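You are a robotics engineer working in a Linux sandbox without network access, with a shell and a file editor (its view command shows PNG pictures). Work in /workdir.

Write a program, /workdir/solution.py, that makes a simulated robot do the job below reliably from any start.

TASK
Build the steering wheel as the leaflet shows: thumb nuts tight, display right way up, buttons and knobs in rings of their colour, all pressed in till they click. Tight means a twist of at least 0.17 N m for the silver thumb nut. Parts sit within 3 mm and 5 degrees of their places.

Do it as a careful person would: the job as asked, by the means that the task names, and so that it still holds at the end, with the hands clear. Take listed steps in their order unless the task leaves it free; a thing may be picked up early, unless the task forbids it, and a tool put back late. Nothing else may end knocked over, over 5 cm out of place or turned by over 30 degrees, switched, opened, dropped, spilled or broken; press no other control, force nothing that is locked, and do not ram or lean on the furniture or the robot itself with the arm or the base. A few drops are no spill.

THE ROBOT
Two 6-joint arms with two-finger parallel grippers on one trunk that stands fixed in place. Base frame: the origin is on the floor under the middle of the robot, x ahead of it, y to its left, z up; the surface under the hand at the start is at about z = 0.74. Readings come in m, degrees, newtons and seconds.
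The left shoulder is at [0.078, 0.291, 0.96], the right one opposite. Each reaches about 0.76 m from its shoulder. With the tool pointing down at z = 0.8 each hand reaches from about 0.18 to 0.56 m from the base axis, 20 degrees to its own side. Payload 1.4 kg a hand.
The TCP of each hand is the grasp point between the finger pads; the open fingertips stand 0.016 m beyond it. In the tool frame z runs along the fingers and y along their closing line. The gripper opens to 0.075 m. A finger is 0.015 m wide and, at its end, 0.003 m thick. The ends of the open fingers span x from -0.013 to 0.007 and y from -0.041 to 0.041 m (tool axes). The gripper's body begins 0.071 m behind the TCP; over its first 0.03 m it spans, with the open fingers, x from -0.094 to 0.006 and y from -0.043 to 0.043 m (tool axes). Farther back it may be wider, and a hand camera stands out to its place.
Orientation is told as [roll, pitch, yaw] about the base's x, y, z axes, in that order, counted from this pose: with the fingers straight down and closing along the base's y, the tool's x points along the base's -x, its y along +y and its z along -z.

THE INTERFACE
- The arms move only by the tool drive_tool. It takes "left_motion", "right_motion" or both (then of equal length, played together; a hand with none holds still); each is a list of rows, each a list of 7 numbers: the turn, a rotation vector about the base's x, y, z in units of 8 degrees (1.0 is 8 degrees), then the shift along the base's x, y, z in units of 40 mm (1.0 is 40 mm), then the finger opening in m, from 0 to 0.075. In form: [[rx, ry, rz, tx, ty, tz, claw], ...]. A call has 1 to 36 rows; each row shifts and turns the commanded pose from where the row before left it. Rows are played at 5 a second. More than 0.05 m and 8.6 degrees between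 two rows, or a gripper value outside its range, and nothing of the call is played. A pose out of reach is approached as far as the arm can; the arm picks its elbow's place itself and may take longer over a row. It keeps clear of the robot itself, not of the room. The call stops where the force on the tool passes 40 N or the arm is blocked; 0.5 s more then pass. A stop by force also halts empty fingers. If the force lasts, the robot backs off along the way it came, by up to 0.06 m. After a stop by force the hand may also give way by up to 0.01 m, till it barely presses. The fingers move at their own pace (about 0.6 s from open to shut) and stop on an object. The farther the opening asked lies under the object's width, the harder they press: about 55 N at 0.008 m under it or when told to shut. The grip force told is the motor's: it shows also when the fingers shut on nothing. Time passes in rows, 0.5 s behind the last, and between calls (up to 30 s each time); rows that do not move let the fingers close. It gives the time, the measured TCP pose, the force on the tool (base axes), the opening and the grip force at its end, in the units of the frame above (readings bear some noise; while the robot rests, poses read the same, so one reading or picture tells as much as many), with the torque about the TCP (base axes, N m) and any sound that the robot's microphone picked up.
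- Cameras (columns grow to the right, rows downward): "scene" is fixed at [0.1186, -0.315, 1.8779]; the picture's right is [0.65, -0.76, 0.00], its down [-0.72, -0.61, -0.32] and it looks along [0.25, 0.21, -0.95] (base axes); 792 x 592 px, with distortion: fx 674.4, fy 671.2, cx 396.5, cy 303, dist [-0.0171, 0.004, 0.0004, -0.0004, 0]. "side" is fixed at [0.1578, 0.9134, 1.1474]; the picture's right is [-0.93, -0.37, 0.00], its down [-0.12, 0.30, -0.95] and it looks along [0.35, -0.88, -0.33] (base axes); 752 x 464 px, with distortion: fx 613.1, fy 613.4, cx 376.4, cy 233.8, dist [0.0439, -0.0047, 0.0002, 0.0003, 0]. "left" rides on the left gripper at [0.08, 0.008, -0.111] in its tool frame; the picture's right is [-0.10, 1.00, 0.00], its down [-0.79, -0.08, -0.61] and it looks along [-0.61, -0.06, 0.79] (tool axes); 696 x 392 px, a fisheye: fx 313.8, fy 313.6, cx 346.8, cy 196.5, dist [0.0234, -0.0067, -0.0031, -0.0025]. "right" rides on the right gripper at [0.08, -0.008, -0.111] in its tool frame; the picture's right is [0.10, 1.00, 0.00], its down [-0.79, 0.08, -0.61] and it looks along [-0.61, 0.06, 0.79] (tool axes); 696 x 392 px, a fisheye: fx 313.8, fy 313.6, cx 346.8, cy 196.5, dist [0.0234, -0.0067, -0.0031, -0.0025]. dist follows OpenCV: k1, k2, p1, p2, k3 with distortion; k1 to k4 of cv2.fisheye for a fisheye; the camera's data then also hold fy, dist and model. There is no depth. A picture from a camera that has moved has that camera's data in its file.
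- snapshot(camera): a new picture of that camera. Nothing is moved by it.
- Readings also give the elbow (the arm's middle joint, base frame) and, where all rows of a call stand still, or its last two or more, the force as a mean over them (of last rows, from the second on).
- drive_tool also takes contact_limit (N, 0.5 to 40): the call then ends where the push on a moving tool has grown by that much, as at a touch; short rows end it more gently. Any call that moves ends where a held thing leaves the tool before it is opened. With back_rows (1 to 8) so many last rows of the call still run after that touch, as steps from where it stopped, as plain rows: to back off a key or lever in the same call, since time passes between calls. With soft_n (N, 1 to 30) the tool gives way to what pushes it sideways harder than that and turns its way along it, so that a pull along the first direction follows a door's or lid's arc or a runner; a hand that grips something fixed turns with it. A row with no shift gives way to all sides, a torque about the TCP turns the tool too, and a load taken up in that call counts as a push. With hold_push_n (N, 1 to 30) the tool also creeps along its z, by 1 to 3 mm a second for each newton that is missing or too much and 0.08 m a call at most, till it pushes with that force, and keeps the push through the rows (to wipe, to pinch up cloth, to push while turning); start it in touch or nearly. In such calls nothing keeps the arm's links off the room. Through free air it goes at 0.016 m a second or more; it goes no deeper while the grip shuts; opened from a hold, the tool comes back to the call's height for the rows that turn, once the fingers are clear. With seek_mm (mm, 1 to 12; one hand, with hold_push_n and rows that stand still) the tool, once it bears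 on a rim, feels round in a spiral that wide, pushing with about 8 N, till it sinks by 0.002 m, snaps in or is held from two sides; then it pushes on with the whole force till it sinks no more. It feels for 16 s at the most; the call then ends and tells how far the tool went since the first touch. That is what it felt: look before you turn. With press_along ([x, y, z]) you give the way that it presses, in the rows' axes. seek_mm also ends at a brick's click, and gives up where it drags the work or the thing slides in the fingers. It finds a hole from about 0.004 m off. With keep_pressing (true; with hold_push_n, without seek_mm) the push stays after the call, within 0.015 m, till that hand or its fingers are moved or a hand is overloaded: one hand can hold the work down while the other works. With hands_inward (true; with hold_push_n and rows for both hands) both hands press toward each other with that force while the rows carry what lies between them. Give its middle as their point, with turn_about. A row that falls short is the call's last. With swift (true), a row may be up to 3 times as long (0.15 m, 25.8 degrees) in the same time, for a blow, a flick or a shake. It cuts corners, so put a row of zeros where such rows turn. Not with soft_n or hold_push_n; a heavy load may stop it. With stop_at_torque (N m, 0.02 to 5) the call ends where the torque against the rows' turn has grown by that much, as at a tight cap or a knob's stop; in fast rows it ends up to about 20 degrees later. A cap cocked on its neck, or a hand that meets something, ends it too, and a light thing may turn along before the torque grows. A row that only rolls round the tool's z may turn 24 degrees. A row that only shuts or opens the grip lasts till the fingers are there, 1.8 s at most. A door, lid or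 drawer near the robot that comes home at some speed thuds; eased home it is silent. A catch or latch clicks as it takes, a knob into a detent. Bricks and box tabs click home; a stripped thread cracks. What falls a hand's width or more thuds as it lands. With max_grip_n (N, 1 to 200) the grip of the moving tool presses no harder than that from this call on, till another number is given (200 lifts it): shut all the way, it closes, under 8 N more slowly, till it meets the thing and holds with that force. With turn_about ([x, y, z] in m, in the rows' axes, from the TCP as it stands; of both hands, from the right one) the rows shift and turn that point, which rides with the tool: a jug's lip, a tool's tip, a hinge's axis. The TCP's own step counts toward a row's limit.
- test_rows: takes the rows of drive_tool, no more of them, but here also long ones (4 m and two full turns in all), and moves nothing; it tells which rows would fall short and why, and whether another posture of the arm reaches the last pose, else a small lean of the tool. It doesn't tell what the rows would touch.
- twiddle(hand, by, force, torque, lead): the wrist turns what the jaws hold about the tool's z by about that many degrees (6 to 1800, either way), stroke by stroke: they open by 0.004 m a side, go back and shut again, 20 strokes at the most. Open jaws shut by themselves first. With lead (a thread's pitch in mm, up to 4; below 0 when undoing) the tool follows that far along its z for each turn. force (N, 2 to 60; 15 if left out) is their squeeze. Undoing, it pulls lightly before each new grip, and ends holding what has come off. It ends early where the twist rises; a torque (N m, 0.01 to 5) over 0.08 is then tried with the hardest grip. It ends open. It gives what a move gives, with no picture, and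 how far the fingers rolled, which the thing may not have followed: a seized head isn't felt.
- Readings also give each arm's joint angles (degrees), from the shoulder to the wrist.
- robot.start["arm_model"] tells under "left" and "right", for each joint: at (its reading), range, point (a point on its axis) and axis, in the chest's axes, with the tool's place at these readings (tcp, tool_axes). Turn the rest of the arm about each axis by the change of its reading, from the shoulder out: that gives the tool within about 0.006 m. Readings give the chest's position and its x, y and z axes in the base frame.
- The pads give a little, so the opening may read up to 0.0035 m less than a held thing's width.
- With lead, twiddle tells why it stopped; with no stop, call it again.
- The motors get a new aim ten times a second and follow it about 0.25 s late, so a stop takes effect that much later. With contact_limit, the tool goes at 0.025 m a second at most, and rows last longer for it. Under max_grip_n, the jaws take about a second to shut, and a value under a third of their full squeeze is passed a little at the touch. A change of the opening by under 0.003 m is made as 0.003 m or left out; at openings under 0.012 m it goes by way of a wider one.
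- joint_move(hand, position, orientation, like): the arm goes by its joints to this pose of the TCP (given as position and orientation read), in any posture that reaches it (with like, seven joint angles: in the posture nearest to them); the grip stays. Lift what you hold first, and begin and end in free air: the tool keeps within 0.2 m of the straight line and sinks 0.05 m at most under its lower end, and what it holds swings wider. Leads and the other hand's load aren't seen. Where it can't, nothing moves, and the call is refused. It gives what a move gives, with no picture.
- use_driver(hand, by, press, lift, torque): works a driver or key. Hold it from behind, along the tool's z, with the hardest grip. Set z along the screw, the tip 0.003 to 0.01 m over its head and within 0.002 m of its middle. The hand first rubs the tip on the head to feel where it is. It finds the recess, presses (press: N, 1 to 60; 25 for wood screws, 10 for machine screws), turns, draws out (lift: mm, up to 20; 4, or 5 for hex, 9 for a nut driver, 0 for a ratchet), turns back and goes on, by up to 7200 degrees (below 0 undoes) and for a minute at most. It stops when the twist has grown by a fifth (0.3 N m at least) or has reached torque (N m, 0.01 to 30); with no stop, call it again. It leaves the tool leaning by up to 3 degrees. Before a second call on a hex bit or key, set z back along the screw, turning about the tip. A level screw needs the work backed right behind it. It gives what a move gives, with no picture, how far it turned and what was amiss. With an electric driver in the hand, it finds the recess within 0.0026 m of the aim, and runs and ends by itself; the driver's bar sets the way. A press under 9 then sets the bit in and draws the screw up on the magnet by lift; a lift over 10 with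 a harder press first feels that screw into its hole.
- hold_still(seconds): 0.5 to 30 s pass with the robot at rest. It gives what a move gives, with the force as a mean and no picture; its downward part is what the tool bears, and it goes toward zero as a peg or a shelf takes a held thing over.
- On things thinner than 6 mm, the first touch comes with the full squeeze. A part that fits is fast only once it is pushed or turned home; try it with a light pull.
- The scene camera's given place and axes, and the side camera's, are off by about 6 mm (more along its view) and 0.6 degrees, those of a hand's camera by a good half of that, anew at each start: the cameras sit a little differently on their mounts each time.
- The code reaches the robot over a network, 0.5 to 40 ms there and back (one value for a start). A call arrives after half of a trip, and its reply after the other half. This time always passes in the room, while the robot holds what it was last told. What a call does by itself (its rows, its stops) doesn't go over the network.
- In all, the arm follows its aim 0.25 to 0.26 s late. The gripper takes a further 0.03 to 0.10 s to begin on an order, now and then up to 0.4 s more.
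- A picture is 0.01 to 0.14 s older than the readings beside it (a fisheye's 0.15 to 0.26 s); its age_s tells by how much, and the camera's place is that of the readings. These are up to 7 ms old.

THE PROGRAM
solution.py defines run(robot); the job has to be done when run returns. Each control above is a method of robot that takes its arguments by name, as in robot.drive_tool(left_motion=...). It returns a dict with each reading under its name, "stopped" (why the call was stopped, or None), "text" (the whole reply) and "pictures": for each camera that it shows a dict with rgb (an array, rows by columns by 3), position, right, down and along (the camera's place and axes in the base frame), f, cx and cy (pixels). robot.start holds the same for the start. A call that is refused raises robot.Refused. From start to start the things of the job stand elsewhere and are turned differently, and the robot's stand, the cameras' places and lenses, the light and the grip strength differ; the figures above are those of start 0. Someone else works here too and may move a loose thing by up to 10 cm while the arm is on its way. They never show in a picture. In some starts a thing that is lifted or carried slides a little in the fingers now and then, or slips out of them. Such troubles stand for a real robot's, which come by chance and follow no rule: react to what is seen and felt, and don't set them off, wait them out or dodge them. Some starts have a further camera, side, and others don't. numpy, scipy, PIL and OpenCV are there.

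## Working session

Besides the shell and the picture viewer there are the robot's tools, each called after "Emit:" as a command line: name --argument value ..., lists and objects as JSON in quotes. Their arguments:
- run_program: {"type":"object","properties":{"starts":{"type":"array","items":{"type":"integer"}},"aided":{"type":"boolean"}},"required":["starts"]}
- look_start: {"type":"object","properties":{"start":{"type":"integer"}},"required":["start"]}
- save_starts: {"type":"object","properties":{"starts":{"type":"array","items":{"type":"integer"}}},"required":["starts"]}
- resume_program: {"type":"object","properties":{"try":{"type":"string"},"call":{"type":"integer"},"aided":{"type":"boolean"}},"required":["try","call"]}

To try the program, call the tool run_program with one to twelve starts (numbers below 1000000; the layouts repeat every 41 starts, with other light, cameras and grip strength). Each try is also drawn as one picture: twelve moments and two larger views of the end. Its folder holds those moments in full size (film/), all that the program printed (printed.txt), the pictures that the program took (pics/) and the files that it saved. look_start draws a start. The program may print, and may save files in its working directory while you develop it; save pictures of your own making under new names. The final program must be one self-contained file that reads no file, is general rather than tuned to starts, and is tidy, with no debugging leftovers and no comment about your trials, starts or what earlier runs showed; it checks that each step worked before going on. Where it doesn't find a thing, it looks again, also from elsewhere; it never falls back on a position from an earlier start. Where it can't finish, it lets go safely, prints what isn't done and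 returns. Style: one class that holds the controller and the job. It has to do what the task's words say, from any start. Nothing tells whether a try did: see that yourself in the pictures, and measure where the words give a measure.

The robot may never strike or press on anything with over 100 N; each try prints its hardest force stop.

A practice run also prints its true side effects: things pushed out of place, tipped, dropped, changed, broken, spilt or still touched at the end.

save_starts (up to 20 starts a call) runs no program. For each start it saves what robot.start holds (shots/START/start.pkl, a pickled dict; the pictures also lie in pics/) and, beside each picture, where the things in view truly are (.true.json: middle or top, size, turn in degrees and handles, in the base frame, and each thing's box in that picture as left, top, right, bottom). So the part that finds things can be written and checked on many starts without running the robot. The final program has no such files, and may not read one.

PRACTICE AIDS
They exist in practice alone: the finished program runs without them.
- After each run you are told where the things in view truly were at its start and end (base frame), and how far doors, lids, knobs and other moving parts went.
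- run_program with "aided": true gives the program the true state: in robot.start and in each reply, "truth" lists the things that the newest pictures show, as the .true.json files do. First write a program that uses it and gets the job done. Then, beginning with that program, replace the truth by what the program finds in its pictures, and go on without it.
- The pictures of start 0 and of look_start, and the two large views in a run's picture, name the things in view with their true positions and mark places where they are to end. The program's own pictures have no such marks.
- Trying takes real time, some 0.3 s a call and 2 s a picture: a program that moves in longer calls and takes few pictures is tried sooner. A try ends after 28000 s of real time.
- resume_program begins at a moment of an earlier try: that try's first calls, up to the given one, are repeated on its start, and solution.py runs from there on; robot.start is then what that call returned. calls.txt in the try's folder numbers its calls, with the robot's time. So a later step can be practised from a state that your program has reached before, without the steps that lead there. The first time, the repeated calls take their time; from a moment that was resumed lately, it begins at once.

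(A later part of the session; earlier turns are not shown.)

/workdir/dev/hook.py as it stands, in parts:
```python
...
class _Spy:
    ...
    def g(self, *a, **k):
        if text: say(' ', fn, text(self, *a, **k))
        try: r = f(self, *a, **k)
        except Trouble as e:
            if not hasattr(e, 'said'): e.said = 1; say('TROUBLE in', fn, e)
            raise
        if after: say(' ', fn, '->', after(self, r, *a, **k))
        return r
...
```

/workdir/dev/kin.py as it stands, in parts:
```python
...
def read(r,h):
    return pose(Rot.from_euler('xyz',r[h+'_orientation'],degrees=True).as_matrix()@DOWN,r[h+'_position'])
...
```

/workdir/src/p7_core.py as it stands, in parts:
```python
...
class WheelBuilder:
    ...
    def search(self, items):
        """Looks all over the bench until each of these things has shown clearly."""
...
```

View /workdir/v/ends.png

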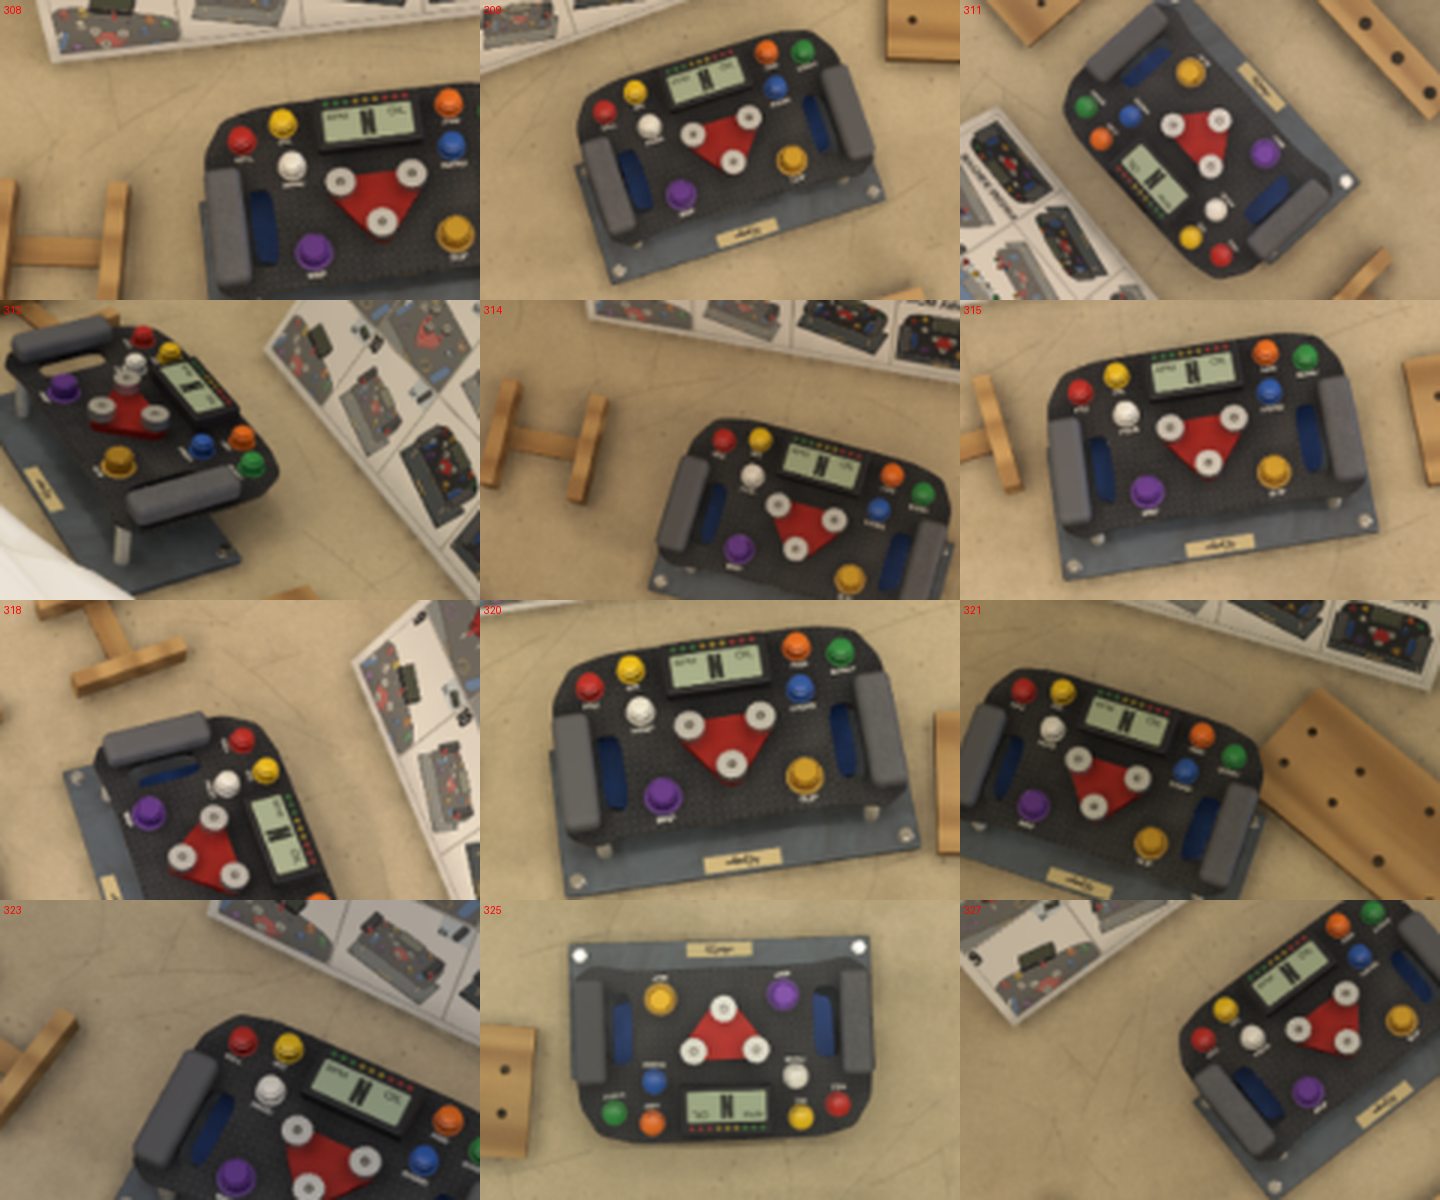

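```bash
cd /workdir; dev/L 043 325 938 951 200; echo; dev/L 043 325 1030 1040 200; echo; dev/L 043 325 1095 1121 200
```

```text
[938] d r n12 t2009 [631 -498 816 -83 44 15] e54 F [-1.3 0.3 0.] tz 0.02 w58.0 g0 
[940] see r display ok 0.97 n267 [-0.7 0.1 0.3 -0.1 -0.2 -0.] sd [3.4 4.4 4.5 0.4 0.7 0.6] | true [650 -504 756] y-92 t0 bel-true [-2.4 -0.9 -0.6] y-92 t0
[941] d r n7 t2013 [637 -498 795 -84 44 15] e50 {'contact_limit': 15} F [0.2 0.2 1.] tz 0.04 w58.0 g0 
[943] see r display ok 0.89 n276 [-0.2 -0. -0.3 -0.1 -0.1 -0.1] sd [1.7 2. 2.5 0.2 0.4 0.3] | true [650 -504 756] y-92 t0 bel-true [-2.6 -0.7 -0.6] y-92 t0
[944] d r n6 t2016 [643 -499 784 -84 44 15] e45 {'contact_limit': 15} F [-3.5 1.1 0.7] tz 0.03 w58.0 g0 
[945] d r n6 t2018 [646 -500 775 -84 45 14] e43 {'contact_limit': 15} F [-4.6 0.1 2.2] tz 0.05 w58.0 g0 
[946] d r n1 t2019 [645 -501 775 -85 45 14] e42 F [-2.3 0.3 2.3] tz 0.01 w45.4 g57 
[947] d r n6 t2021 [643 -500 801 -85 44 13] e39 F [-2.4 0.1 -1.2] tz 0.01 w45.2 g57 
[949] see r display ok 0.66/0.71 n290 [-0.3 -1.7 -0.1 0.1 1.8 -4.7] sd [1. 1.5 1.5 2.9 1.5 1.6] | true [647 -503 781] y-94 t1 bel-true [-1.6 -1.5 1.] y-94 t1
[949] plan_load -> sqTrue w45.2 place [346 54 748 -40 0] tool [340 54 771 -31 44 14]
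[949] lay_down 
[950] d r n27 t2026 [645 -450 879 -81 45 14] e40 F [0.9 -0.7 -0.3] tz -0.04 w0.0 g41 row 5: the held thing left the tool 
[950] TROUBLE in drive the display slipped out of the fingers
[950] recover 
[951] d r n6 t2028 [637 -451 915 -81 45 15] e38 F [-0.7 0.3 -1.2] tz -0.02 w0.0 g41 
[951] ==== display t2028
[951] search ['display']

[1030] d r n23 t2247 [440 -592 810 51 40 -13] e82 F [1.7 -1.4 -0.1] tz -0.03 w57.6 g0 
[1031] see r display ok 0.96 n267 [2.3 1.3 0.7 -0.7 0.1 -0.3] sd [3.8 4.4 3.6 0.6 0.6 0.6] | true [462 -599 752] y-121 t0 bel-true [-4.4 1.7 -0.1] y-121 t0
[1032] d r n7 t2249 [446 -595 794 51 40 -15] e83 {'contact_limit': 15} F [-0.4 1.1 0.7] tz 0.0 w57.6 g0 
[1033] see r display ok 0.96 n281 [0.9 1.7 -1. -0. 0.2 0.1] sd [1.5 1.7 1.6 0.3 0.3 0.3] | true [462 -599 752] y-121 t0 bel-true [-4.1 2. -0.1] y-121 t0
[1034] d r n6 t2251 [450 -596 781 51 40 -15] e82 {'contact_limit': 15} F [-1.8 1.9 0.8] tz 0.01 w57.6 g0 
[1035] d r n6 t2252 [453 -598 769 51 40 -15] e81 {'contact_limit': 15} F [-1.7 2.4 0.6] tz -0.02 w57.6 g0 
[1036] d r n1 t2254 [454 -599 770 51 40 -15] e81 F [-1. 0.4 2.4] tz 0.04 w45.2 g57 
[1037] d r n6 t2256 [454 -599 800 51 40 -14] e79 F [0.1 -0.1 -1.2] tz 0.03 w45.2 g57 
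[1038] see r display ok 0.87 n306 [-1. 0.1 -0.3 -0.1 1.3 2.2] sd [1.3 1.3 1.5 2.5 2.2 1.6] | true [462 -599 781] y-122 t2 bel-true [-3.3 1.7 1.7] y-123 t1
[1038] plan_load -> sqTrue w45.2 place [382 -594 748 140 0] tool [381 -590 770 -46 40 -13]
[1038] lay_down 
[1039] d r n19 t2259 [434 -601 806 35 31 -8] e87 F [1.3 -2.5 -0.6] tz 0.02 w0.0 g42 row 5: the held thing left the tool 
[1039] TROUBLE in drive the display slipped out of the fingers
[1039] recover 
[1040] d r n6 t2260 [432 -596 842 35 31 -9] e86 F [-0.8 -0.1 -0.8] tz 0.01 w0.0 g42 
[1040] ==== display t2260
[1040] search ['display']

[1095] d r n12 t2373 [372 -530 812 -68 47 -12] e127 F [1.6 -0.5 -1.1] tz 0.0 w58.0 g0 
[1096] see r display ok 0.89 n272 [-1.7 -0.9 1.7 -0.4 0.4 0.] sd [4.1 3.1 2.9 0.4 0.7 0.6] | true [362 -545 752] y120 t0 bel-true [0.5 1. 0.1] y120 t0
[1097] d r n7 t2375 [367 -535 795 -68 48 -12] e130 {'contact_limit': 15} F [0.5 -0.2 0.9] tz -0.01 w58.0 g0 
[1098] see r display ok 0.83/0.84 n289 [-2.6 -1.1 -1.1 0. 0.2 -0.3] sd [2.1 1.5 1.7 0.3 0.4 0.3] | true [362 -545 752] y120 t0 bel-true [0.1 0.6 0.1] y120 t0
[1099] d r n6 t2378 [363 -536 780 -68 48 -12] e131 {'contact_limit': 15} F [1. 0.4 1.3] tz 0.02 w58.0 g0 
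[1100] d r n6 t2379 [361 -538 769 -68 48 -13] e131 {'contact_limit': 15} F [-1.3 0.3 1.4] tz -0.03 w58.0 g0 
[1101] d r n1 t2381 [363 -539 770 -68 48 -13] e131 F [-1.1 0.6 0.9] tz -0.04 w45.2 g57 
[1102] d r n7 t2383 [364 -539 802 -68 48 -13] e130 F [0.1 -1.1 -1.8] tz 0.01 w45.2 g56 
[1103] see r display ok 0.73/0.74 n302 [1.8 -0.8 0.8 0.9 -0.2 2.] sd [1.1 1.5 1.5 2.8 1.8 1.6] | true [364 -546 784] y118 t2 bel-true [-1. 0.5 0.9] y118 t3
[1103] plan_load -> sqTrue w45.2 place [454 -666 748 140 0] tool [451 -661 769 -46 48 -10]
[1103] lay_down 
[1104] d r n8 t2386 [443 -649 801 -49 47 -10] e105 F [-1.4 1.3 1.2] tz -0.03 w0.0 g40 row 6: the held thing left the tool 
[1104] TROUBLE in drive the display slipped out of the fingers
[1104] recover 
[1105] d r n6 t2388 [448 -645 837 -48 47 -11] e103 F [-0.5 -0.4 -1.3] tz 0.03 w0.0 g40 
[1105] ==== display t2388
[1105] search ['display']
[1106] d r n13 t2391 [170 -564 973 -70 8 -1] e100 F [1.3 -1.4 1.1] tz 0.03 w0.0 g40 
[1107] spot s display 0.78 p0.80 e0.97 r0 [391 -579 748 127 0] | true [393 -579 752] y127 t0 bel-true [-1.7 0.4 0.] y127 t0
[1107] search -> ['missing']
[1107] plan -> right cost 1.48 tool [390 -571 769 -61 48 -12] rel pitch 49 w46.9 seat
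[1108] d r n14 t2398 [354 -582 868 4 9 0] e84 F [-1.7 0.7 0.] tz 0.02 w74.8 g0 
[1109] spot r display 0.75 p0.79 e0.94 r0 [391 -577 748 127 0] | true [393 -579 752] y127 t0 bel-true [-1.6 1.9 -0.1] y127 t0
[1110] d r n16 t2404 [389 -558 872 -84 0 1] e70 F [-0.9 -0.2 0.6] tz 0.04 w74.8 g0 
[1111] see r display ok 0.97 n177 [-2.7 -1.7 -2.2 -0. 0.9 -0.5] sd [4.1 4.3 3.1 0.6 0.6 0.7] | true [393 -579 752] y127 t0 bel-true [-0.5 0.5 -0.] y127 t0
[1111] see r display ok 0.99 n178 [-0. -0.1 -0. -0.1 0.5 -0.1] sd [0.3 0.5 0.8 0.3 0.3 0.2] | true [393 -579 752] y127 t0 bel-true [0.9 0.4 0.] y127 t0
[1111] plan -> right cost 1.48 tool [393 -571 769 -61 48 -12] rel pitch 49 w46.9 seat
[1112] d r n1 t2408 [392 -558 874 -83 0 2] e70 F [-1.3 1.4 -0.2] tz 0.01 w58.0 g0 
[1113] d r n11 t2410 [399 -565 809 -62 47 -12] e121 F [1.7 -0.4 -0.9] tz 0.0 w58.0 g0 
[1114] see r display ok 0.90 n274 [-2.4 -0.7 1.9 -0.6 0.3 -0.1] sd [4.1 3.4 3.3 0.4 0.7 0.6] | true [393 -579 752] y127 t0 bel-true [0. 0.9 0.] y127 t0
[1115] d r n6 t2412 [397 -567 793 -62 48 -12] e123 {'contact_limit': 15} F [0.9 0.7 0.9] tz 0.0 w58.0 g0 
[1116] see r display ok 0.83/0.83 n287 [-1.8 -1.3 -0.9 0. 0.1 -0.2] sd [2. 1.6 1.8 0.3 0.4 0.3] | true [393 -579 752] y127 t0 bel-true [-0.2 0.6 0.] y127 t0
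[1117] d r n6 t2415 [395 -570 781 -61 48 -13] e124 {'contact_limit': 15} F [0.4 0. 1.1] tz 0.0 w58.0 g0 
[1118] d r n6 t2417 [390 -571 770 -61 48 -13] e125 {'contact_limit': 15} F [-0.5 0.1 0.4] tz -0.01 w58.0 g0 
[1119] d r n1 t2418 [390 -571 770 -61 48 -13] e125 F [-0.2 0.8 0.8] tz -0.03 w45.2 g57 
[1120] d r n6 t2420 [391 -572 802 -62 49 -13] e124 F [-0.6 -0.7 -0.9] tz 0.0 w3.6 g0 row 6: the held thing left the tool 
[1120] TROUBLE in drive the display slipped out of the fingers
[1120] recover 
[1121] d r n6 t2422 [399 -567 839 -61 48 -13] e121 F [0.2 0.4 -1.] tz 0.02 w0.0 g41 
[1121] ==== display t2422
[1121] search ['display']
```

```bash
cd /workdir; cat src/p5_parts.py
```

```text
# ---------------------------------------------------------------- the things of the job
# The jig's frame has its origin on the table under the hub, x to the right and y away from the robot.
# A part's frame has its origin on the face that comes to rest, with z up.

TABLE = 0.74
STUDS = ((27, 10), (-27, 10), (0, -26))
STUD_TIP = 82
DARK = np.array([-0.7, -0.7, -0.7])
SILVER = ((0.8, 0.8, 1.2), (-7, 0, 7))
WOOD = (5, 0, -5)
RINGS = {"white": (-62, 36), "blue": (62, 36), "yellow": (-65, 72), "orange": (65, 72), "red": (-98, 62),
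         "green": (98, 62), "purple": (-54, -36), "gold": (54, -36)}
KNOBS = ("purple", "gold")
BUTTONS = tuple(colour for colour in RINGS if colour not in KNOBS)
CLICKING = ("button", "knob", "display", "grip")
RING_CONTRAST = {"red": (2, 0, 0), "yellow": (0.9, 0.9, 0), "white": (0.5, 0.5, 0.5), "green": (0, 2, 0),
                 "orange": (1.4, 0, 0), "blue": (0, 0, 2), "purple": (1, 0, 1.5), "gold": (0.9, 0.9, 0)}
CAP_CONTRAST = {"red": (2, -2, 0), "yellow": (0.7, 0.7, -1.4), "white": SILVER, "green": (-2, 2, 0),
                "orange": (1.3, 0, -1.3), "blue": (-1, 0, 1), "purple": (0, -1.5, 1.5), "gold": (0.7, 0.7, -1.4)}
LIGHT_GROUNDS = ("bench", "wood", "white", "red")
ANY_TURN = tuple(range(0, 360, 15))
RING_DISCS = [prism(circle(x, y, 8, 8), 3, 4) for x, y in RINGS.values()]
NUT_OVERTURNED = shift(z=12.5 * MM) @ spin("y", 180)


def holes(centres, radius, z, contrast=(-1, -1, -1)):
    return [mark(circle(x, y, radius), z, contrast, 0.005) for x, y in centres]


def box_outline(half_x, half_y, radius):
    return rounded(rectangle(radius - half_x, half_x - radius, radius - half_y, half_y - radius), radius)


def turned_body(profile, contrast):
    """A convex body of revolution from pairs of radius and height."""
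    return solid(np.concatenate([at_height(circle(0, 0, radius), z) for radius, z in profile]), contrast, 0.005)


def lying(height, axis="y", tilt=0.0, odds=1.0):
    """A way to rest on a level top, and how readily it is believed."""
    return shift(z=height * MM) @ spin(axis, tilt), odds


def holds(places, lows, pitches=np.arange(-28, 57, 4)):
    """Tool poses for these pinches at all pitches, with the fingers' lowest point at each of the heights; the first is the best."""
    index, low, pitch = combinations(range(len(places)), lows, pitches)
    x, y, yaw, width, slant = np.array([(*middle, *more) for middle, *more in places])[index.astype(int)].T
    leans = tool_pose((0, 0, 0), yaw, pitch) @ pose(-PAD)
    return {"poses": shift(x * MM, y * MM, low * MM - lowest(leans, FINGER_TIPS)) @ leans, "widths": width * MM,
            "fault": slant / 50 + np.hypot(x, y) / 400 + (pitch - 8) ** 2 / 4000 + (low != lows[0]), "lying": np.zeros(len(x), bool)}


def some(ways, chosen):
    return {key: column[chosen] for key, column in ways.items()}


def overhang(ways):
    """How far the fingertips of these holds reach under the part's lower face."""
    return np.maximum(abs(ways["poses"][:, 2, 1]) * ways["widths"] / 2 - lowest(ways["poses"], FINGER_TIPS), 0.0)


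def one_way(T, width):
    return {"poses": T[None], "widths": np.array([width])}


def corner_holds(outline, low):
    """Pinches from each corner of a rounded triangle to the side that lies opposite, square to it or at a slant."""
    points, places = along_loop(at_height(outline, 0), 0.5)[0][:, :2], []
    for (corner, facing), slant in itertools.product(zip(STUDS, (-53.1, 53.1, 0)), range(-24, 25, 8)):
        frame = spin("z", facing + slant)[:2, :2]
        across, along = ((points - corner) @ frame).T
        near, far = along[abs(across) < 7].min(), along[abs(across) < 7].max()
        if far - near < 66:
            places += [(corner + frame[:, 1] * (near + far) / 2, facing + slant + flip, far - near, slant ** 2 / 8) for flip in (0, 180)]
    return holds(places, [low])


def round_holds(radius, height, low):
    """Ways to hold a round part that stands, and one that lies with its x downward; the steepest of these can seat it."""
    yaw, pitch = np.array([(0, pitch) for pitch in range(54, 111, 4)] + [(180, -pitch) for pitch in range(46, 103, 4)]).T
    leans, steep = tool_pose((0, 0, 0), yaw, pitch), (0 < pitch) & (pitch < 78)
    tips, z = carry(leans, FINGER_TIPS), height / 2 * MM - carry(leans, [PAD])[:, 0, 2]
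    z = np.where(steep, np.maximum(z, 1.2 * MM - tips[..., 2].min(1)), z)
    on_its_side = {"poses": shift((radius - 1.8) * MM - tips[..., 0].max(1), 0, z) @ leans, "widths": np.full(len(z), 2 * radius * MM),
                   "fault": 0.3 + steep * (pitch - 58) ** 2 / 400, "lying": np.ones(len(z), bool)}
    return joined(holds([((0, 0), yaw, 2 * radius, 0) for yaw in ANY_TURN], [low]), on_its_side)


def long_holds(width):
    return holds([((x, 0), yaw, width, abs(x)) for x in (0, -12, 12) for yaw in (0, 180)], [2.5])


def flat_holds(thickness):
    """Pinches on the top and between the pins of a long part that lies on its side."""
    poses = shift(z=thickness / 2 * MM) @ spin("x", np.array([90, 90, -90, -90])) @ tool_pose((0, 0, 0), np.array([0, 180, 0, 180]), 0) @ pose(-PAD)
    return {"poses": poses, "widths": np.full(4, thickness * MM), "fault": np.zeros(4), "lying": np.ones(4, bool)}


def leaning_holds(width, height, overlap=4.5):
    """Pinches from the foot of a block's near side to its far upper edge, for a hand that leans to reach far.
    A slight lean does not last, for the fingers turn the block square."""
    roll, yaw, pitch, skew, short = combinations(range(4, 23, 2), (0, 180), (24, 30, 36, 40, 44, 48, 50, 53), (0, 4, 8), (0, 13, 25))
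    cos, sin = np.cos(np.radians(roll)), np.sin(np.radians(roll))
    foot = np.minimum((height * cos - width * sin - overlap) / cos, 2.5)
    near, far = np.maximum(foot, 0) * sin - width / 2 * cos, width / 2 * cos + height * sin
    poses = spin("x", roll) @ shift(0, (near + far) / 2 * MM, (width / 2 * sin + foot * cos) * MM) @ touching(tool_pose((0, 0, 0), yaw, pitch))
    ahead = np.sign(poses[:, 0, 2])
    return {"poses": shift(-ahead * short * MM) @ spin("z", skew * ahead) @ poses, "widths": (far - near + skew / 8) * MM,
            "fault": 0.2 + (roll < 8) + (roll / 25) ** 2 + (pitch - 8) ** 2 / 8000 + skew / 100 + (short / 50) ** 2, "lying": np.zeros(len(roll), bool)}


def joined(*tables):
    return {key: np.concatenate([ways[key] for ways in tables]) for key in tables[0]}


def skin_of(item):
    """Points all over a small part; a long one is taken without its pins."""
    if is_round(item):
        corners = corners_of(item["shape"])
        return np.linspace(corners, corners * (1, 1, 0) + item["core"], 4).reshape(-1, 3)
    corners = item["shape"][0]["points"]
    section = corners[ConvexHull(corners[:, 1:]).vertices] * (0, 1, 1)
    section = np.concatenate([section, along_loop(section, 3 * MM)[0]])
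    return np.linspace(*(section + (sign * (corners[:, 0].max() - 3 * MM), 0, 0) for sign in (1, -1)), 45).reshape(-1, 3)


def rough_holds(item, T, floor):
    """Pinches on a part at T from any side and at a slant, as deep as the floor lets them go."""
    long, skin = is_long(item), skin_of(item)
    yaw, pitch, roll, outward = combinations(range(0, 360, 6 if long else 12), (-32, -16, 0, 16, 30, 38, 44, 49), range(-40, 41, 4), range(1 + long))
    poses = inverse(T) @ tool_pose(carry(T, item["core"]), yaw, pitch, roll) @ pose(-PAD)
    line = abs(poses[:, :3, 1])
    along, up = np.degrees(np.arctan2(line[:, [0, 2]].T, [np.hypot(line[:, 1], line[:, 2]), np.hypot(line[:, 1], line[:, 0] * (not long))]))
    poses[:, 0, 3] -= outward * np.sign(poses[:, 0, 2]) * np.maximum(skin[:, 0].max() - (10 + 0.5 * along) * MM, 0.0)
    fault = (pitch - 8) ** 2 / 4000 + roll ** 2 / 1500 + 0.2 * outward
    fit, overturned = np.maximum(*(joint_room(arm_angles(hand, T @ poses @ shift(z=-0.035))) for hand in HANDS)) > -4, T[2, 2] < -0.75
    if long:
        between_pins = (up > 78) & (along < 10) & (outward == 0) & (0 <= pitch) & (pitch <= 30) & item["holds"]["lying"].any()
        fit &= (along < (30 if floor > TABLE else 54)) & ((up < item["slant"]) | between_pins)
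        fault += (along / (18 if floor > TABLE else 45)) ** 2 + 2 * (up / item["slant"]) ** 2 * ~between_pins
        fault += overturned * np.where((outward > 0) & (pitch > 40), (along / 15) ** 2 - pitch / 25, 1.0)
    else:
        fit &= (pitch < -30) | (pitch > 40) | (not overturned)
        fault += np.minimum(up, 90 - up) / 90
    best = np.flatnonzero(fit)[np.argsort(fault[fit])[:3000]]
    poses, fault, leans = poses[best], fault[best], T @ poses[best]
    x, y, z = np.moveaxis(carry(inverse(poses), skin).astype(np.float32), -1, 0)
    lifts = unit(leans[:, 2, :3] * (1, 0, 1))
    across = (unit(poses[:, :3, 1] * (not long, 1, 1)) @ skin.T).astype(np.float32)

    def reaches(values, rise):
        """The extremes of these values among the points that the fingers cover when they have risen by so much."""
        u, w = x - (rise * lifts[:, 0])[:, None], 15.5 * MM - z + (rise * lifts[:, 2])[:, None]
        covered = (w > np.maximum(0.2 * (4.5 * MM - u), 0)) & (u < 7 * MM) & (u > -4 * MM - 0.87 * w)
        return np.array([np.where(covered, sign * values, -1.0).max(1) for sign in (1, -1)])

    rise = 0.0
    for _ in range(2):
        sides = reaches(y, rise - 1 * MM)
        widths, middles = sides.sum(0), (sides[0] - sides[1]) / 2
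        tips = lowest(leans @ shift(y=middles), FINGER_TIPS) - abs(leans[:, 2, 1]) * opening_for(leans, widths) / 2
        rise = np.maximum(floor - 0.5 * MM - tips, 0.0) / np.linalg.norm(leans[:, 2, :3:2], axis=1)
    missed = [(np.array([across.max(1), -across.min(1)]) - reaches(across, rise + margin * MM)).max(0) / MM for margin in (2.0, 5.0)]
    ways = {"poses": poses @ pose(rise[:, None] * lifts) @ shift(y=middles), "widths": widths, "fault": fault + 0.15 * np.minimum(missed[1], 4)}
    return some(ways, (widths < WIDE_OPEN - 0.007) & (missed[0] < 1.5))


def thing(name, shape, paint, around, rests, turns=(0,), **more):
    """A thing's edges, its colours, points just off it, its ways to rest and the turns that leave it the same."""
    return {"name": name, "shape": shape, "paint": paint, "halo": around, "turns": turns,
            "rests": [T for T, _ in rests], "odds": [odds for _, odds in rests], "proud": 0.0, "lay": [0], "clear": 0.68, "shows": 0.5, **more}


def jig():
    base, hub, label = rectangle(-139.8, 139.8, -85.1, 39.5), circle(0, 0, 37, 48), rectangle(-30.3, 30.3, -82.9, -69.4)
    shape = [wall(base, 0, 7, ((-2.2, 0, 1.2), (-3, 0, 3))), mark(label, 7, (1.6, 0.4, -0.6)), wall(hub, 34, 40, SILVER, 0.012),
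             prism(base, 0, 6.8), prism(circle(0, 0, 36.5), 34, 39.8), prism(circle(0, 0, 27), 7, 34)]
    shape += [prism(circle(x, -52.4, 6), 7, 58, ((1.5, 1, 0), (-5, 0, 6))) for x in (-105.4, 105.4)]
    shape += [prism(circle(x, y, 3, 8), 40, STUD_TIP) for x, y in STUDS]
    shape += [prism(circle(x, y, 6.5, 8), 7, 10) for x in (-128, 128) for y in (-74, 28)]
    paint = [patch(base, 7, "grey", 1, 4, [circle(0, 0, 50), label]), patch(hub, 40, "white", 0.6)]
    spikes = np.array([(x, y, STUD_TIP) for x, y in STUDS] + [(x, -52.4, 58) for x in (-105.4, 105.4)]) * MM
    return thing("jig", shape, paint, halo(base, 3, (6, 12, 20)), [lying(0)], top=(base, 7, "grey"), spikes=spikes, clear=0.58)


def board(name, half_x, half_y, height, radius, centres, sockets, covered=()):
    """A wooden board with holes that parts stand in."""
    outline = rectangle(-half_x, half_x, -half_y, half_y)
    shape = [prism(outline, 0, height, WOOD, 0.02)] + holes(centres, radius, height)
    return thing(name, shape, [patch(outline, height, "wood", 1, 3, covered)], halo(outline, height / 2, (7, 13, 22)),
                 [lying(0)], top=(outline, height, "wood"),
                 sockets=[(kind, shift(x * MM, y * MM, height * MM) @ spin("z", yaw)) for kind, x, y, yaw in sockets])


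def rack():
    centres = [(x, 0) for x in range(-120, 121, 48)]
    return board("rack", 140, 20, 18, 6.3, centres, [("button", x, y, 0) for x, y in centres])


def tray():
    centres = [(-95, 20), (-95, -20), (-37, 20), (-37, -20), (35, 32), (85, 32), (30, -32), (90, -32)]
    sockets = [("grip", -95, 0, 90), ("grip", -37, 0, 90), ("display", 60, 32, 0), ("knob", 30, -32, 0), ("knob", 90, -32, 0)]
    return board("tray", 120, 60, 12, 3.8, centres, sockets, [rectangle(15, 105, 5, 60)])


def leaflet():
    sheet, rest = rectangle(-210, 210, 0, 297), lying(3, "x", 60)
    panels = [rectangle(112, 190, 18, 68), rectangle(20, 85, 28, 68), rectangle(-185, -125, 212, 232), rectangle(125, 178, 216, 238)]
    bench, _, _ = patch(rectangle(-210, 210, -30, 0), 1, "bench")
    paint = [patch(panel, 0, "dark") for panel in panels] + [patch(sheet, 0, "paper", 2, 4, panels)]
    return thing("leaflet", [prism(sheet, -4, 0, SILVER, 0.02)], paint + [(carry(inverse(rest[0]), bench), "bench", 2)],
                 halo(panels[0], 0, 12), [rest], ground="paper", clear=0.44)


def paddle_bar():
    outline = mirrored([(8.8, -37.7), (14.3, -35.3), (34.1, -18.6), (39.2, -15.1), (46.6, -12.8), (76, -10), (78.3, -32.8),
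                        (80.9, -34.9), (95.3, -30.4), (97.8, -22.8), (97.9, 24.8), (95.4, 32.7), (81.7, 37), (78.4, 36.3),
                        (76.5, 16.5), (37.4, 22)])
    pieces = (rectangle(-98, -77, -34, 36), rectangle(77, 98, -34, 36), rectangle(-77, 77, -11, 19),
              np.array([(-38, -11), (-10, -37), (10, -37), (38, -11)]))
    shape = [wall(outline, 0, 4, (-0.9, 0, 0.9), 0.012)] + holes(STUDS, 3.45, 4, (1.2, 0, -1.2))
    lobes = [((x, y), yaw, 20, 0) for x in (-87.5, 87.5) for y in (-23, 27) for yaw in (90, -90)]
    return thing("paddle bar", shape + [prism(piece, 0.5, 3.9) for piece in pieces], [patch(outline, 4, "blue")],
                 halo(outline, 2, (4, 8)), [lying(22), lying(0, odds=0.8)], kind="plate", depth=(STUD_TIP - 40) * MM, seat=shift(z=40 * MM),
                 holds=holds(lobes, [-5, 0.7]), lay=[], blocks=rectangle(-62, 62, -31, 31))


def wheel_plate():
    outline = mirrored([(39.4, -61.8), (74.8, -62), (88.6, -63.2), (100.5, -65.7), (110.5, -67.4), (119.8, -63.4), (128, -56.7),
                        (130.3, -44.9), (130.9, -9.3), (130.2, 28.2), (128.1, 52.1), (121.5, 66.7), (112.2, 80.4),
                        (97.2, 85.7), (78.8, 89.1), (39.4, 89.7)])
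    shape, paint = [wall(outline, 0, 4, DARK), prism(outline * 0.98, 0.5, 3.9)], [patch(outline, 4, "rubber", 1, 4)]
    for colour, (x, y) in RINGS.items():
        outer, inner = (14.5, 10.9) if colour in KNOBS else (11.25, 7.4)
        contrast = np.array(RING_CONTRAST[colour])
        shape += [mark(circle(x, y, outer, 32), 4, contrast), mark(circle(x, y, inner, 32), 4, -contrast)]
        paint.append((at_height(circle(x, y, (outer + inner) / 2, 10), 4) * MM, colour, 0.06))
    rims = [((x, -8), yaw, 29.5, 0) for x in (-115, 115) for yaw in (90, -90)]
    return thing("wheel plate", shape, paint, halo(outline, 2, (5, 10, 18)), [lying(22), lying(0, odds=0.8)], top=(outline, 4, "black"),
                 kind="plate", depth=(STUD_TIP - 58) * MM, seat=shift(z=58 * MM), holds=holds(rims, [-5, 0.7]), lay=[],
                 blocks=rectangle(-57, 57, -61, 61), clear=0.57)


def triangle(name, colour, height, seat, low):
    """A three-cornered plate. A silver one shows white only where it faces up, for its upright faces mirror the bench."""
    outline, silver = rounded(STUDS, 9.25, 24), colour == "white"
    shape = [mark(outline, height, SILVER, 0.008), prism(outline, 0, height)] if silver else [prism(outline, 0, height, (1.2, -1.2, 0), 0.008)]
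    on_edge = [(shift(z=gap * MM) @ spin("x", 90) @ spin("z", yaw), 0.65) for gap, yaw in ((19.3, 180), (24.9, 53.1), (24.9, -53.1))]
    item = thing(name, shape + holes(STUDS, 3.35, height), [patch(outline, height, colour, 1, 2, [circle(*stud, 3) for stud in STUDS])],
                 halo(outline, height * 0.7, 6), [lying(0), *on_edge * (not silver)], top=(outline, height, colour), kind="plate",
                 depth=(STUD_TIP - seat) * MM, seat=shift(z=seat * MM), holds=corner_holds(outline, low))
    if not silver:
        return item
    corners, rims = at_height(np.array(STUDS), 0), []
    for start, end in zip(corners, np.roll(corners, -1, 0)):
        side = np.array([start, end, end + height * UP, start + height * UP]) + 9.25 * np.cross(unit(end - start), UP)
        rims.append({**shape[0], "points": side * MM})
    return with_second_look(item, [(np.concatenate([halo(outline, z, 0.5) for z in (3, height - 3)]), "paper", 1)],
                            [(T, 1.15) for T, _ in on_edge], shape=shape[1:] + rims,
                            halo=np.concatenate([halo(outline, z, 0)[::2] for z in (-6, height + 6)]))


def thumb_nut(number):
    outline = circle(0, 0, 11.22, 24)
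    shape = [mark(outline, 12.5, SILVER, 0.005), prism(outline, 0, 12.5)] + holes([(0, 0)], 3.04, 12.5)
    paint = [patch(outline, 12.5, "white", 1, 1.5, [circle(0, 0, 3.5)]), patch(circle(0, 0, 1.6), 12.2, "dark", 0.4, 0)]
    return thing(f"thumb nut {number + 1}", shape, paint, halo(outline, 8, 7), [lying(0), lying(11, "y", 90, 0.75)], ANY_TURN,
                 kind="nut", depth=12 * MM, proud=6 * MM, seat=shift(*np.r_[STUDS[number], 70] * MM), holds=round_holds(11, 12.5, 2.5),
                 core=6.3 * MM * UP, lay=[0, 1], shows=0.8, like_a_ring=True)


def with_second_look(item, paint, rests, **more):
    """A part that shows other colours when it lies upside down, or on another ground."""
    return {**item, "second look": {**item, "paint": paint, "rests": [T for T, _ in rests], "odds": [odds for _, odds in rests], **more}}


def button(colour):
    shape = [turned_body([(8.88, 0), (8.88, 9.1), (6, 12.55)], CAP_CONTRAST[colour]),
             turned_body([(4.6, -11.9), (5.48, -10.9), (5.48, 0)], (-1, -1, 0))]
    item = thing(colour + " button", shape, [(ball(6, 6.5), colour, 1), (ball(3.3, -7.5), "dark", 0.5)], ball(17, 6.5),
                 [lying(9, "y", 90), lying(8.6, "y", 73), lying(12.1, odds=0.85)], ANY_TURN,
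                 kind="button", depth=12 * MM, proud=1 * MM, seat=shift(*np.r_[RINGS[colour], 62] * MM), holds=round_holds(9, 9.3, 2),
                 core=4.7 * MM * UP)
    near_side = np.concatenate([at_height(circle(0, 0, 7.3)[7:14], z) for z in (0.5, 4, 7.5)]) * MM
    paint = [(near_side, colour.replace("white", "paper"), 1), (ball(3.8, -7), "dark", 0.7)]
    return with_second_look(item, paint, [lying(13.1, "y", 180)], halo=ball(18, 3), like_a_ring=True)


def knob(colour):
    shape = [turned_body([(11.1, 0), (11.1, 11.3), (8.6, 14)], CAP_CONTRAST[colour]), prism(circle(0, 0, 4, 8), -8, 0)]
    return thing(colour + " knob", shape, [patch(circle(0, 0, 11), 7, colour)], ball(20, 7),
                 [lying(8), lying(11.1, "y", 90, 0.8), lying(8.4, "y", 49, 0.8), lying(14, "y", 180, 0.85)], ANY_TURN,
                 kind="knob", depth=8 * MM, proud=1 * MM, seat=shift(*np.r_[RINGS[colour], 62] * MM), holds=round_holds(11, 11.3, 2.5),
                 core=5.7 * MM * UP, lay=[0, 1])


def display():
    outline, screen = box_outline(41, 21.5, 3), rectangle(-35.1, 35.1, -16.15, 10.75)
    shape = [prism(outline, 0, 15.5, (-0.7, -0.7, 0), 0.025), {**mark(screen, 15.5, (0, 1, 0), 0.006), "swells": 0.0}]
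    paint = [patch(screen, 15.5, "screen"), patch(outline, 15.5, "dark", 1, 1.2, [screen])]
    on_edge = [lying(21.5, "x", tilt, 0.7) for tilt in (90, -90)]
    item = thing("display", shape + [prism(circle(x, 0, 3, 8), -8, 0) for x in (-25, 25)], paint, halo(outline, 10, 5),
                 [lying(8), lying(7.3, "x", 23, 0.9), lying(7.3, "x", -23, 0.9), *on_edge],
                 kind="display", depth=8 * MM, proud=1.5 * MM, seat=shift(0, 62 * MM, 62 * MM),
                 holds=joined(long_holds(44), leaning_holds(44, 16), flat_holds(15.5)), core=8 * MM * UP, slant=23, pins=25)
    return with_second_look(item, [patch(outline, 0, "rubber", 1, 3)], [lying(15.5, "x", 180, 0.7), *on_edge], seen_on=LIGHT_GROUNDS)


def grip(side):
    corner = 5.7 * unit(np.array([(1, 0, 0), (0, 1, 0), (0, 0, 1), (1, 1, 1), *itertools.permutations((0.87, 0.5, 0))]))
    body = np.concatenate([(corner + (40.7, 8.3, 3.5)) * signs for signs in itertools.product((1, -1), repeat=3)]) + 9.2 * UP
    shape = [solid(body, ((-3.2, 0, 2.5), (1.2, 1.2, 1.2)), 0.008)] + [prism(circle(x, 0, 2.8, 8), -8, 0, DARK, 0.003) for x in (-20, 20)]
    outline = box_outline(46, 14, 3)
    paint = [patch(outline, 9.2, "rubber", 1, 3), (np.array([(x, 0, z) for x in (-20, 20) for z in (-3.5, -6)]) * MM, "rubber", 0.2)]
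    rests = [lying(8), lying(7.6, "x", 42, 0.95), lying(14, "x", 90, 0.95), lying(18.4, "x", 180, 0.85)]
    item = thing(side + " grip", shape, paint, halo(outline, 9.2, 7), rests, (0, 180),
                 kind="grip", depth=8 * MM, proud=1.5 * MM, seat=shift(-116 * MM * side_of(side), -10 * MM, 62 * MM) @ spin("z", 90),
                 holds=joined(long_holds(28), flat_holds(18.4)), core=9.2 * MM * UP, slant=50, pins=20, seen_on=LIGHT_GROUNDS, shows=0.8)
    return with_second_look(item, [patch(outline, 9.2, "slate", 1, 3)], rests, seen_on=("black",))


def make_fixtures():
    return [jig(), rack(), tray(), leaflet()]


def make_parts():
    """The parts in the leaflet's order, each with its seat on the jig and the ways to hold it."""
    plates = [paddle_bar(), triangle("spacer", "white", 14, 44, 3), wheel_plate(), triangle("clamp plate", "red", 8, 62, 1.2)]
    return (plates + [thumb_nut(number) for number in range(3)] + [button(colour) for colour in BUTTONS]
            + [knob(colour) for colour in KNOBS] + [display()] + [grip(side) for side in HANDS])


def shape_at(item, T):
    """The edges that a thing shows at a pose."""
    return item.get("second look", item)["shape"] if abs(T[2, 2]) < 0.3 else item["shape"]


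def corners_of(shape):
    return np.concatenate([feature["points"] for feature in shape])


def middle_of(item):
    return item["paint"][0][0].mean(0)


def is_round(item):
    return item["turns"] is ANY_TURN


def is_long(item):
    return "core" in item and not is_round(item)


def facing(item, poses, eye):
    """These poses of a thing; a long part is rolled about its core to face the eye."""
    if not is_long(item):
        return poses
    _, y, z = (np.einsum("ij,ijk->ik", eye - poses[:, :3, 3], poses[:, :3, :3]) - item["core"]).T
    return poses @ pose(item["core"]) @ spin("x", np.degrees(np.arctan2(-y, z))) @ pose(-item["core"])


def lies(item, T):
    """Whether a round part is on its side."""
    return is_round(item) & (abs(T[..., 2, 2]) < 0.75)


def alike(item, A, B):
    """Whether two poses of a thing are much the same."""
    agreement = (A[:3, :3] * (B @ spin("z", item["turns"]))[:, :3, :3]).sum(2)
    return (np.linalg.norm(carry(A, middle_of(item)) - carry(B, middle_of(item))) < 0.018
            and ((agreement[:, 0] > 0.8) & (agreement[:, 2] > 0.975)).any())


def squared(item, T, width):
    """A part's pose T in the tool's frame once the fingers have shut to this width; None if that fits none of its holds."""
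    ways = item["holds"]
    misfit = abs(ways["widths"] - 1 * MM - width)
    if misfit.min() > 2 * MM:
        return None
    if is_round(item):
        T = T @ spin("z", heading(T[1, :2]) - 90)
        T = T @ spin("z", 180 * (T[2, 0] < 0))
    lines = ways["poses"][:, :3, 1] @ T[:3, :3].T
    apart = np.linalg.norm(carry(T @ ways["poses"], [PAD])[:, 0] - PAD, axis=1)
    best = np.argmin(np.arccos(np.clip(lines[:, 1], -1, 1)) + 10 * apart + 0.25 * (misfit / MM) ** 2)
    if is_long(item) and unit(T[1, 1:3]) @ unit(ways["poses"][best, 1:3, 1]) < 0.55:
        return None
    axis = np.cross(lines[best], (0, 1, 0))
    T = pose(PAD, turn(unit(axis) * math.atan2(np.linalg.norm(axis), lines[best, 1]))) @ pose(-PAD) @ T
    return shift(y=-(T @ ways["poses"][best])[1, 3]) @ T


def boxes_of(shape, T):
    """Boxes around the solids of a shape."""
    yaw, faces = heading(T[:3, 1]), [T[:3, 2]] * int(0.1 < T[2, 2] < 0.9999)
    return [box_around(carry(T, feature["points"]), yaw, faces) for feature in shape if feature["kind"] == "solid"]
```

```bash
cd /workdir; cat > dev/disp4.py <<'E'
import glob,re,sys
rows=[]
for f in sorted(glob.glob('/workdir/runs/0[34][0-9]_start*/log.txt')):
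    run=f.split('/')[-2]
    if int(run[:3])<34: continue
    L=open(f).read().split('\n'); cur=None; plan=None
    for i,l in enumerate(L):
        m=re.search(r'==== (.*?) +(aside )?t\d',l)
        if m: cur=m.group(1).strip()
        if cur!='display': continue
        if 'plan ->' in l: plan=l
        if re.search(r'\] +pick',l) and plan:
            # follow
            w=g=None; out='ok'; n=re.match(r'\[(\d+)',l).group(1); tl=[]
            for k in L[i+1:i+120]:
                if '====' in k: break
                mm=re.search(r' n1 .* w([\d.]+) g(\d+)',k)
                if mm and int(mm.group(2))>20 and w is None: w,g=mm.groups()
                if 'TROUBLE' in k and out=='ok': out=k.split('TROUBLE')[1][:60]
                mt=re.search(r'see . display .*true \[[^]]*\] y-?\d+ t(\d+)',k)
                if mt and w: tl.append(mt.group(1))
            p=re.search(r'tool \[([^]]*)\] (.*)',plan)
            print(run,n,p.group(1).split()[3:],p.group(2),'| w',w,'g',g,'tilt',tl[:4],out)
E
python dev/disp4.py | awk '{$1=$1};1' | cut -c1-190 > v/disp4.txt; wc -l v/disp4.txt; grep -v "ROUGH" v/disp4.txt | grep -v "w44.0" | tail -70
```

```text
0 v/disp4.txt
```

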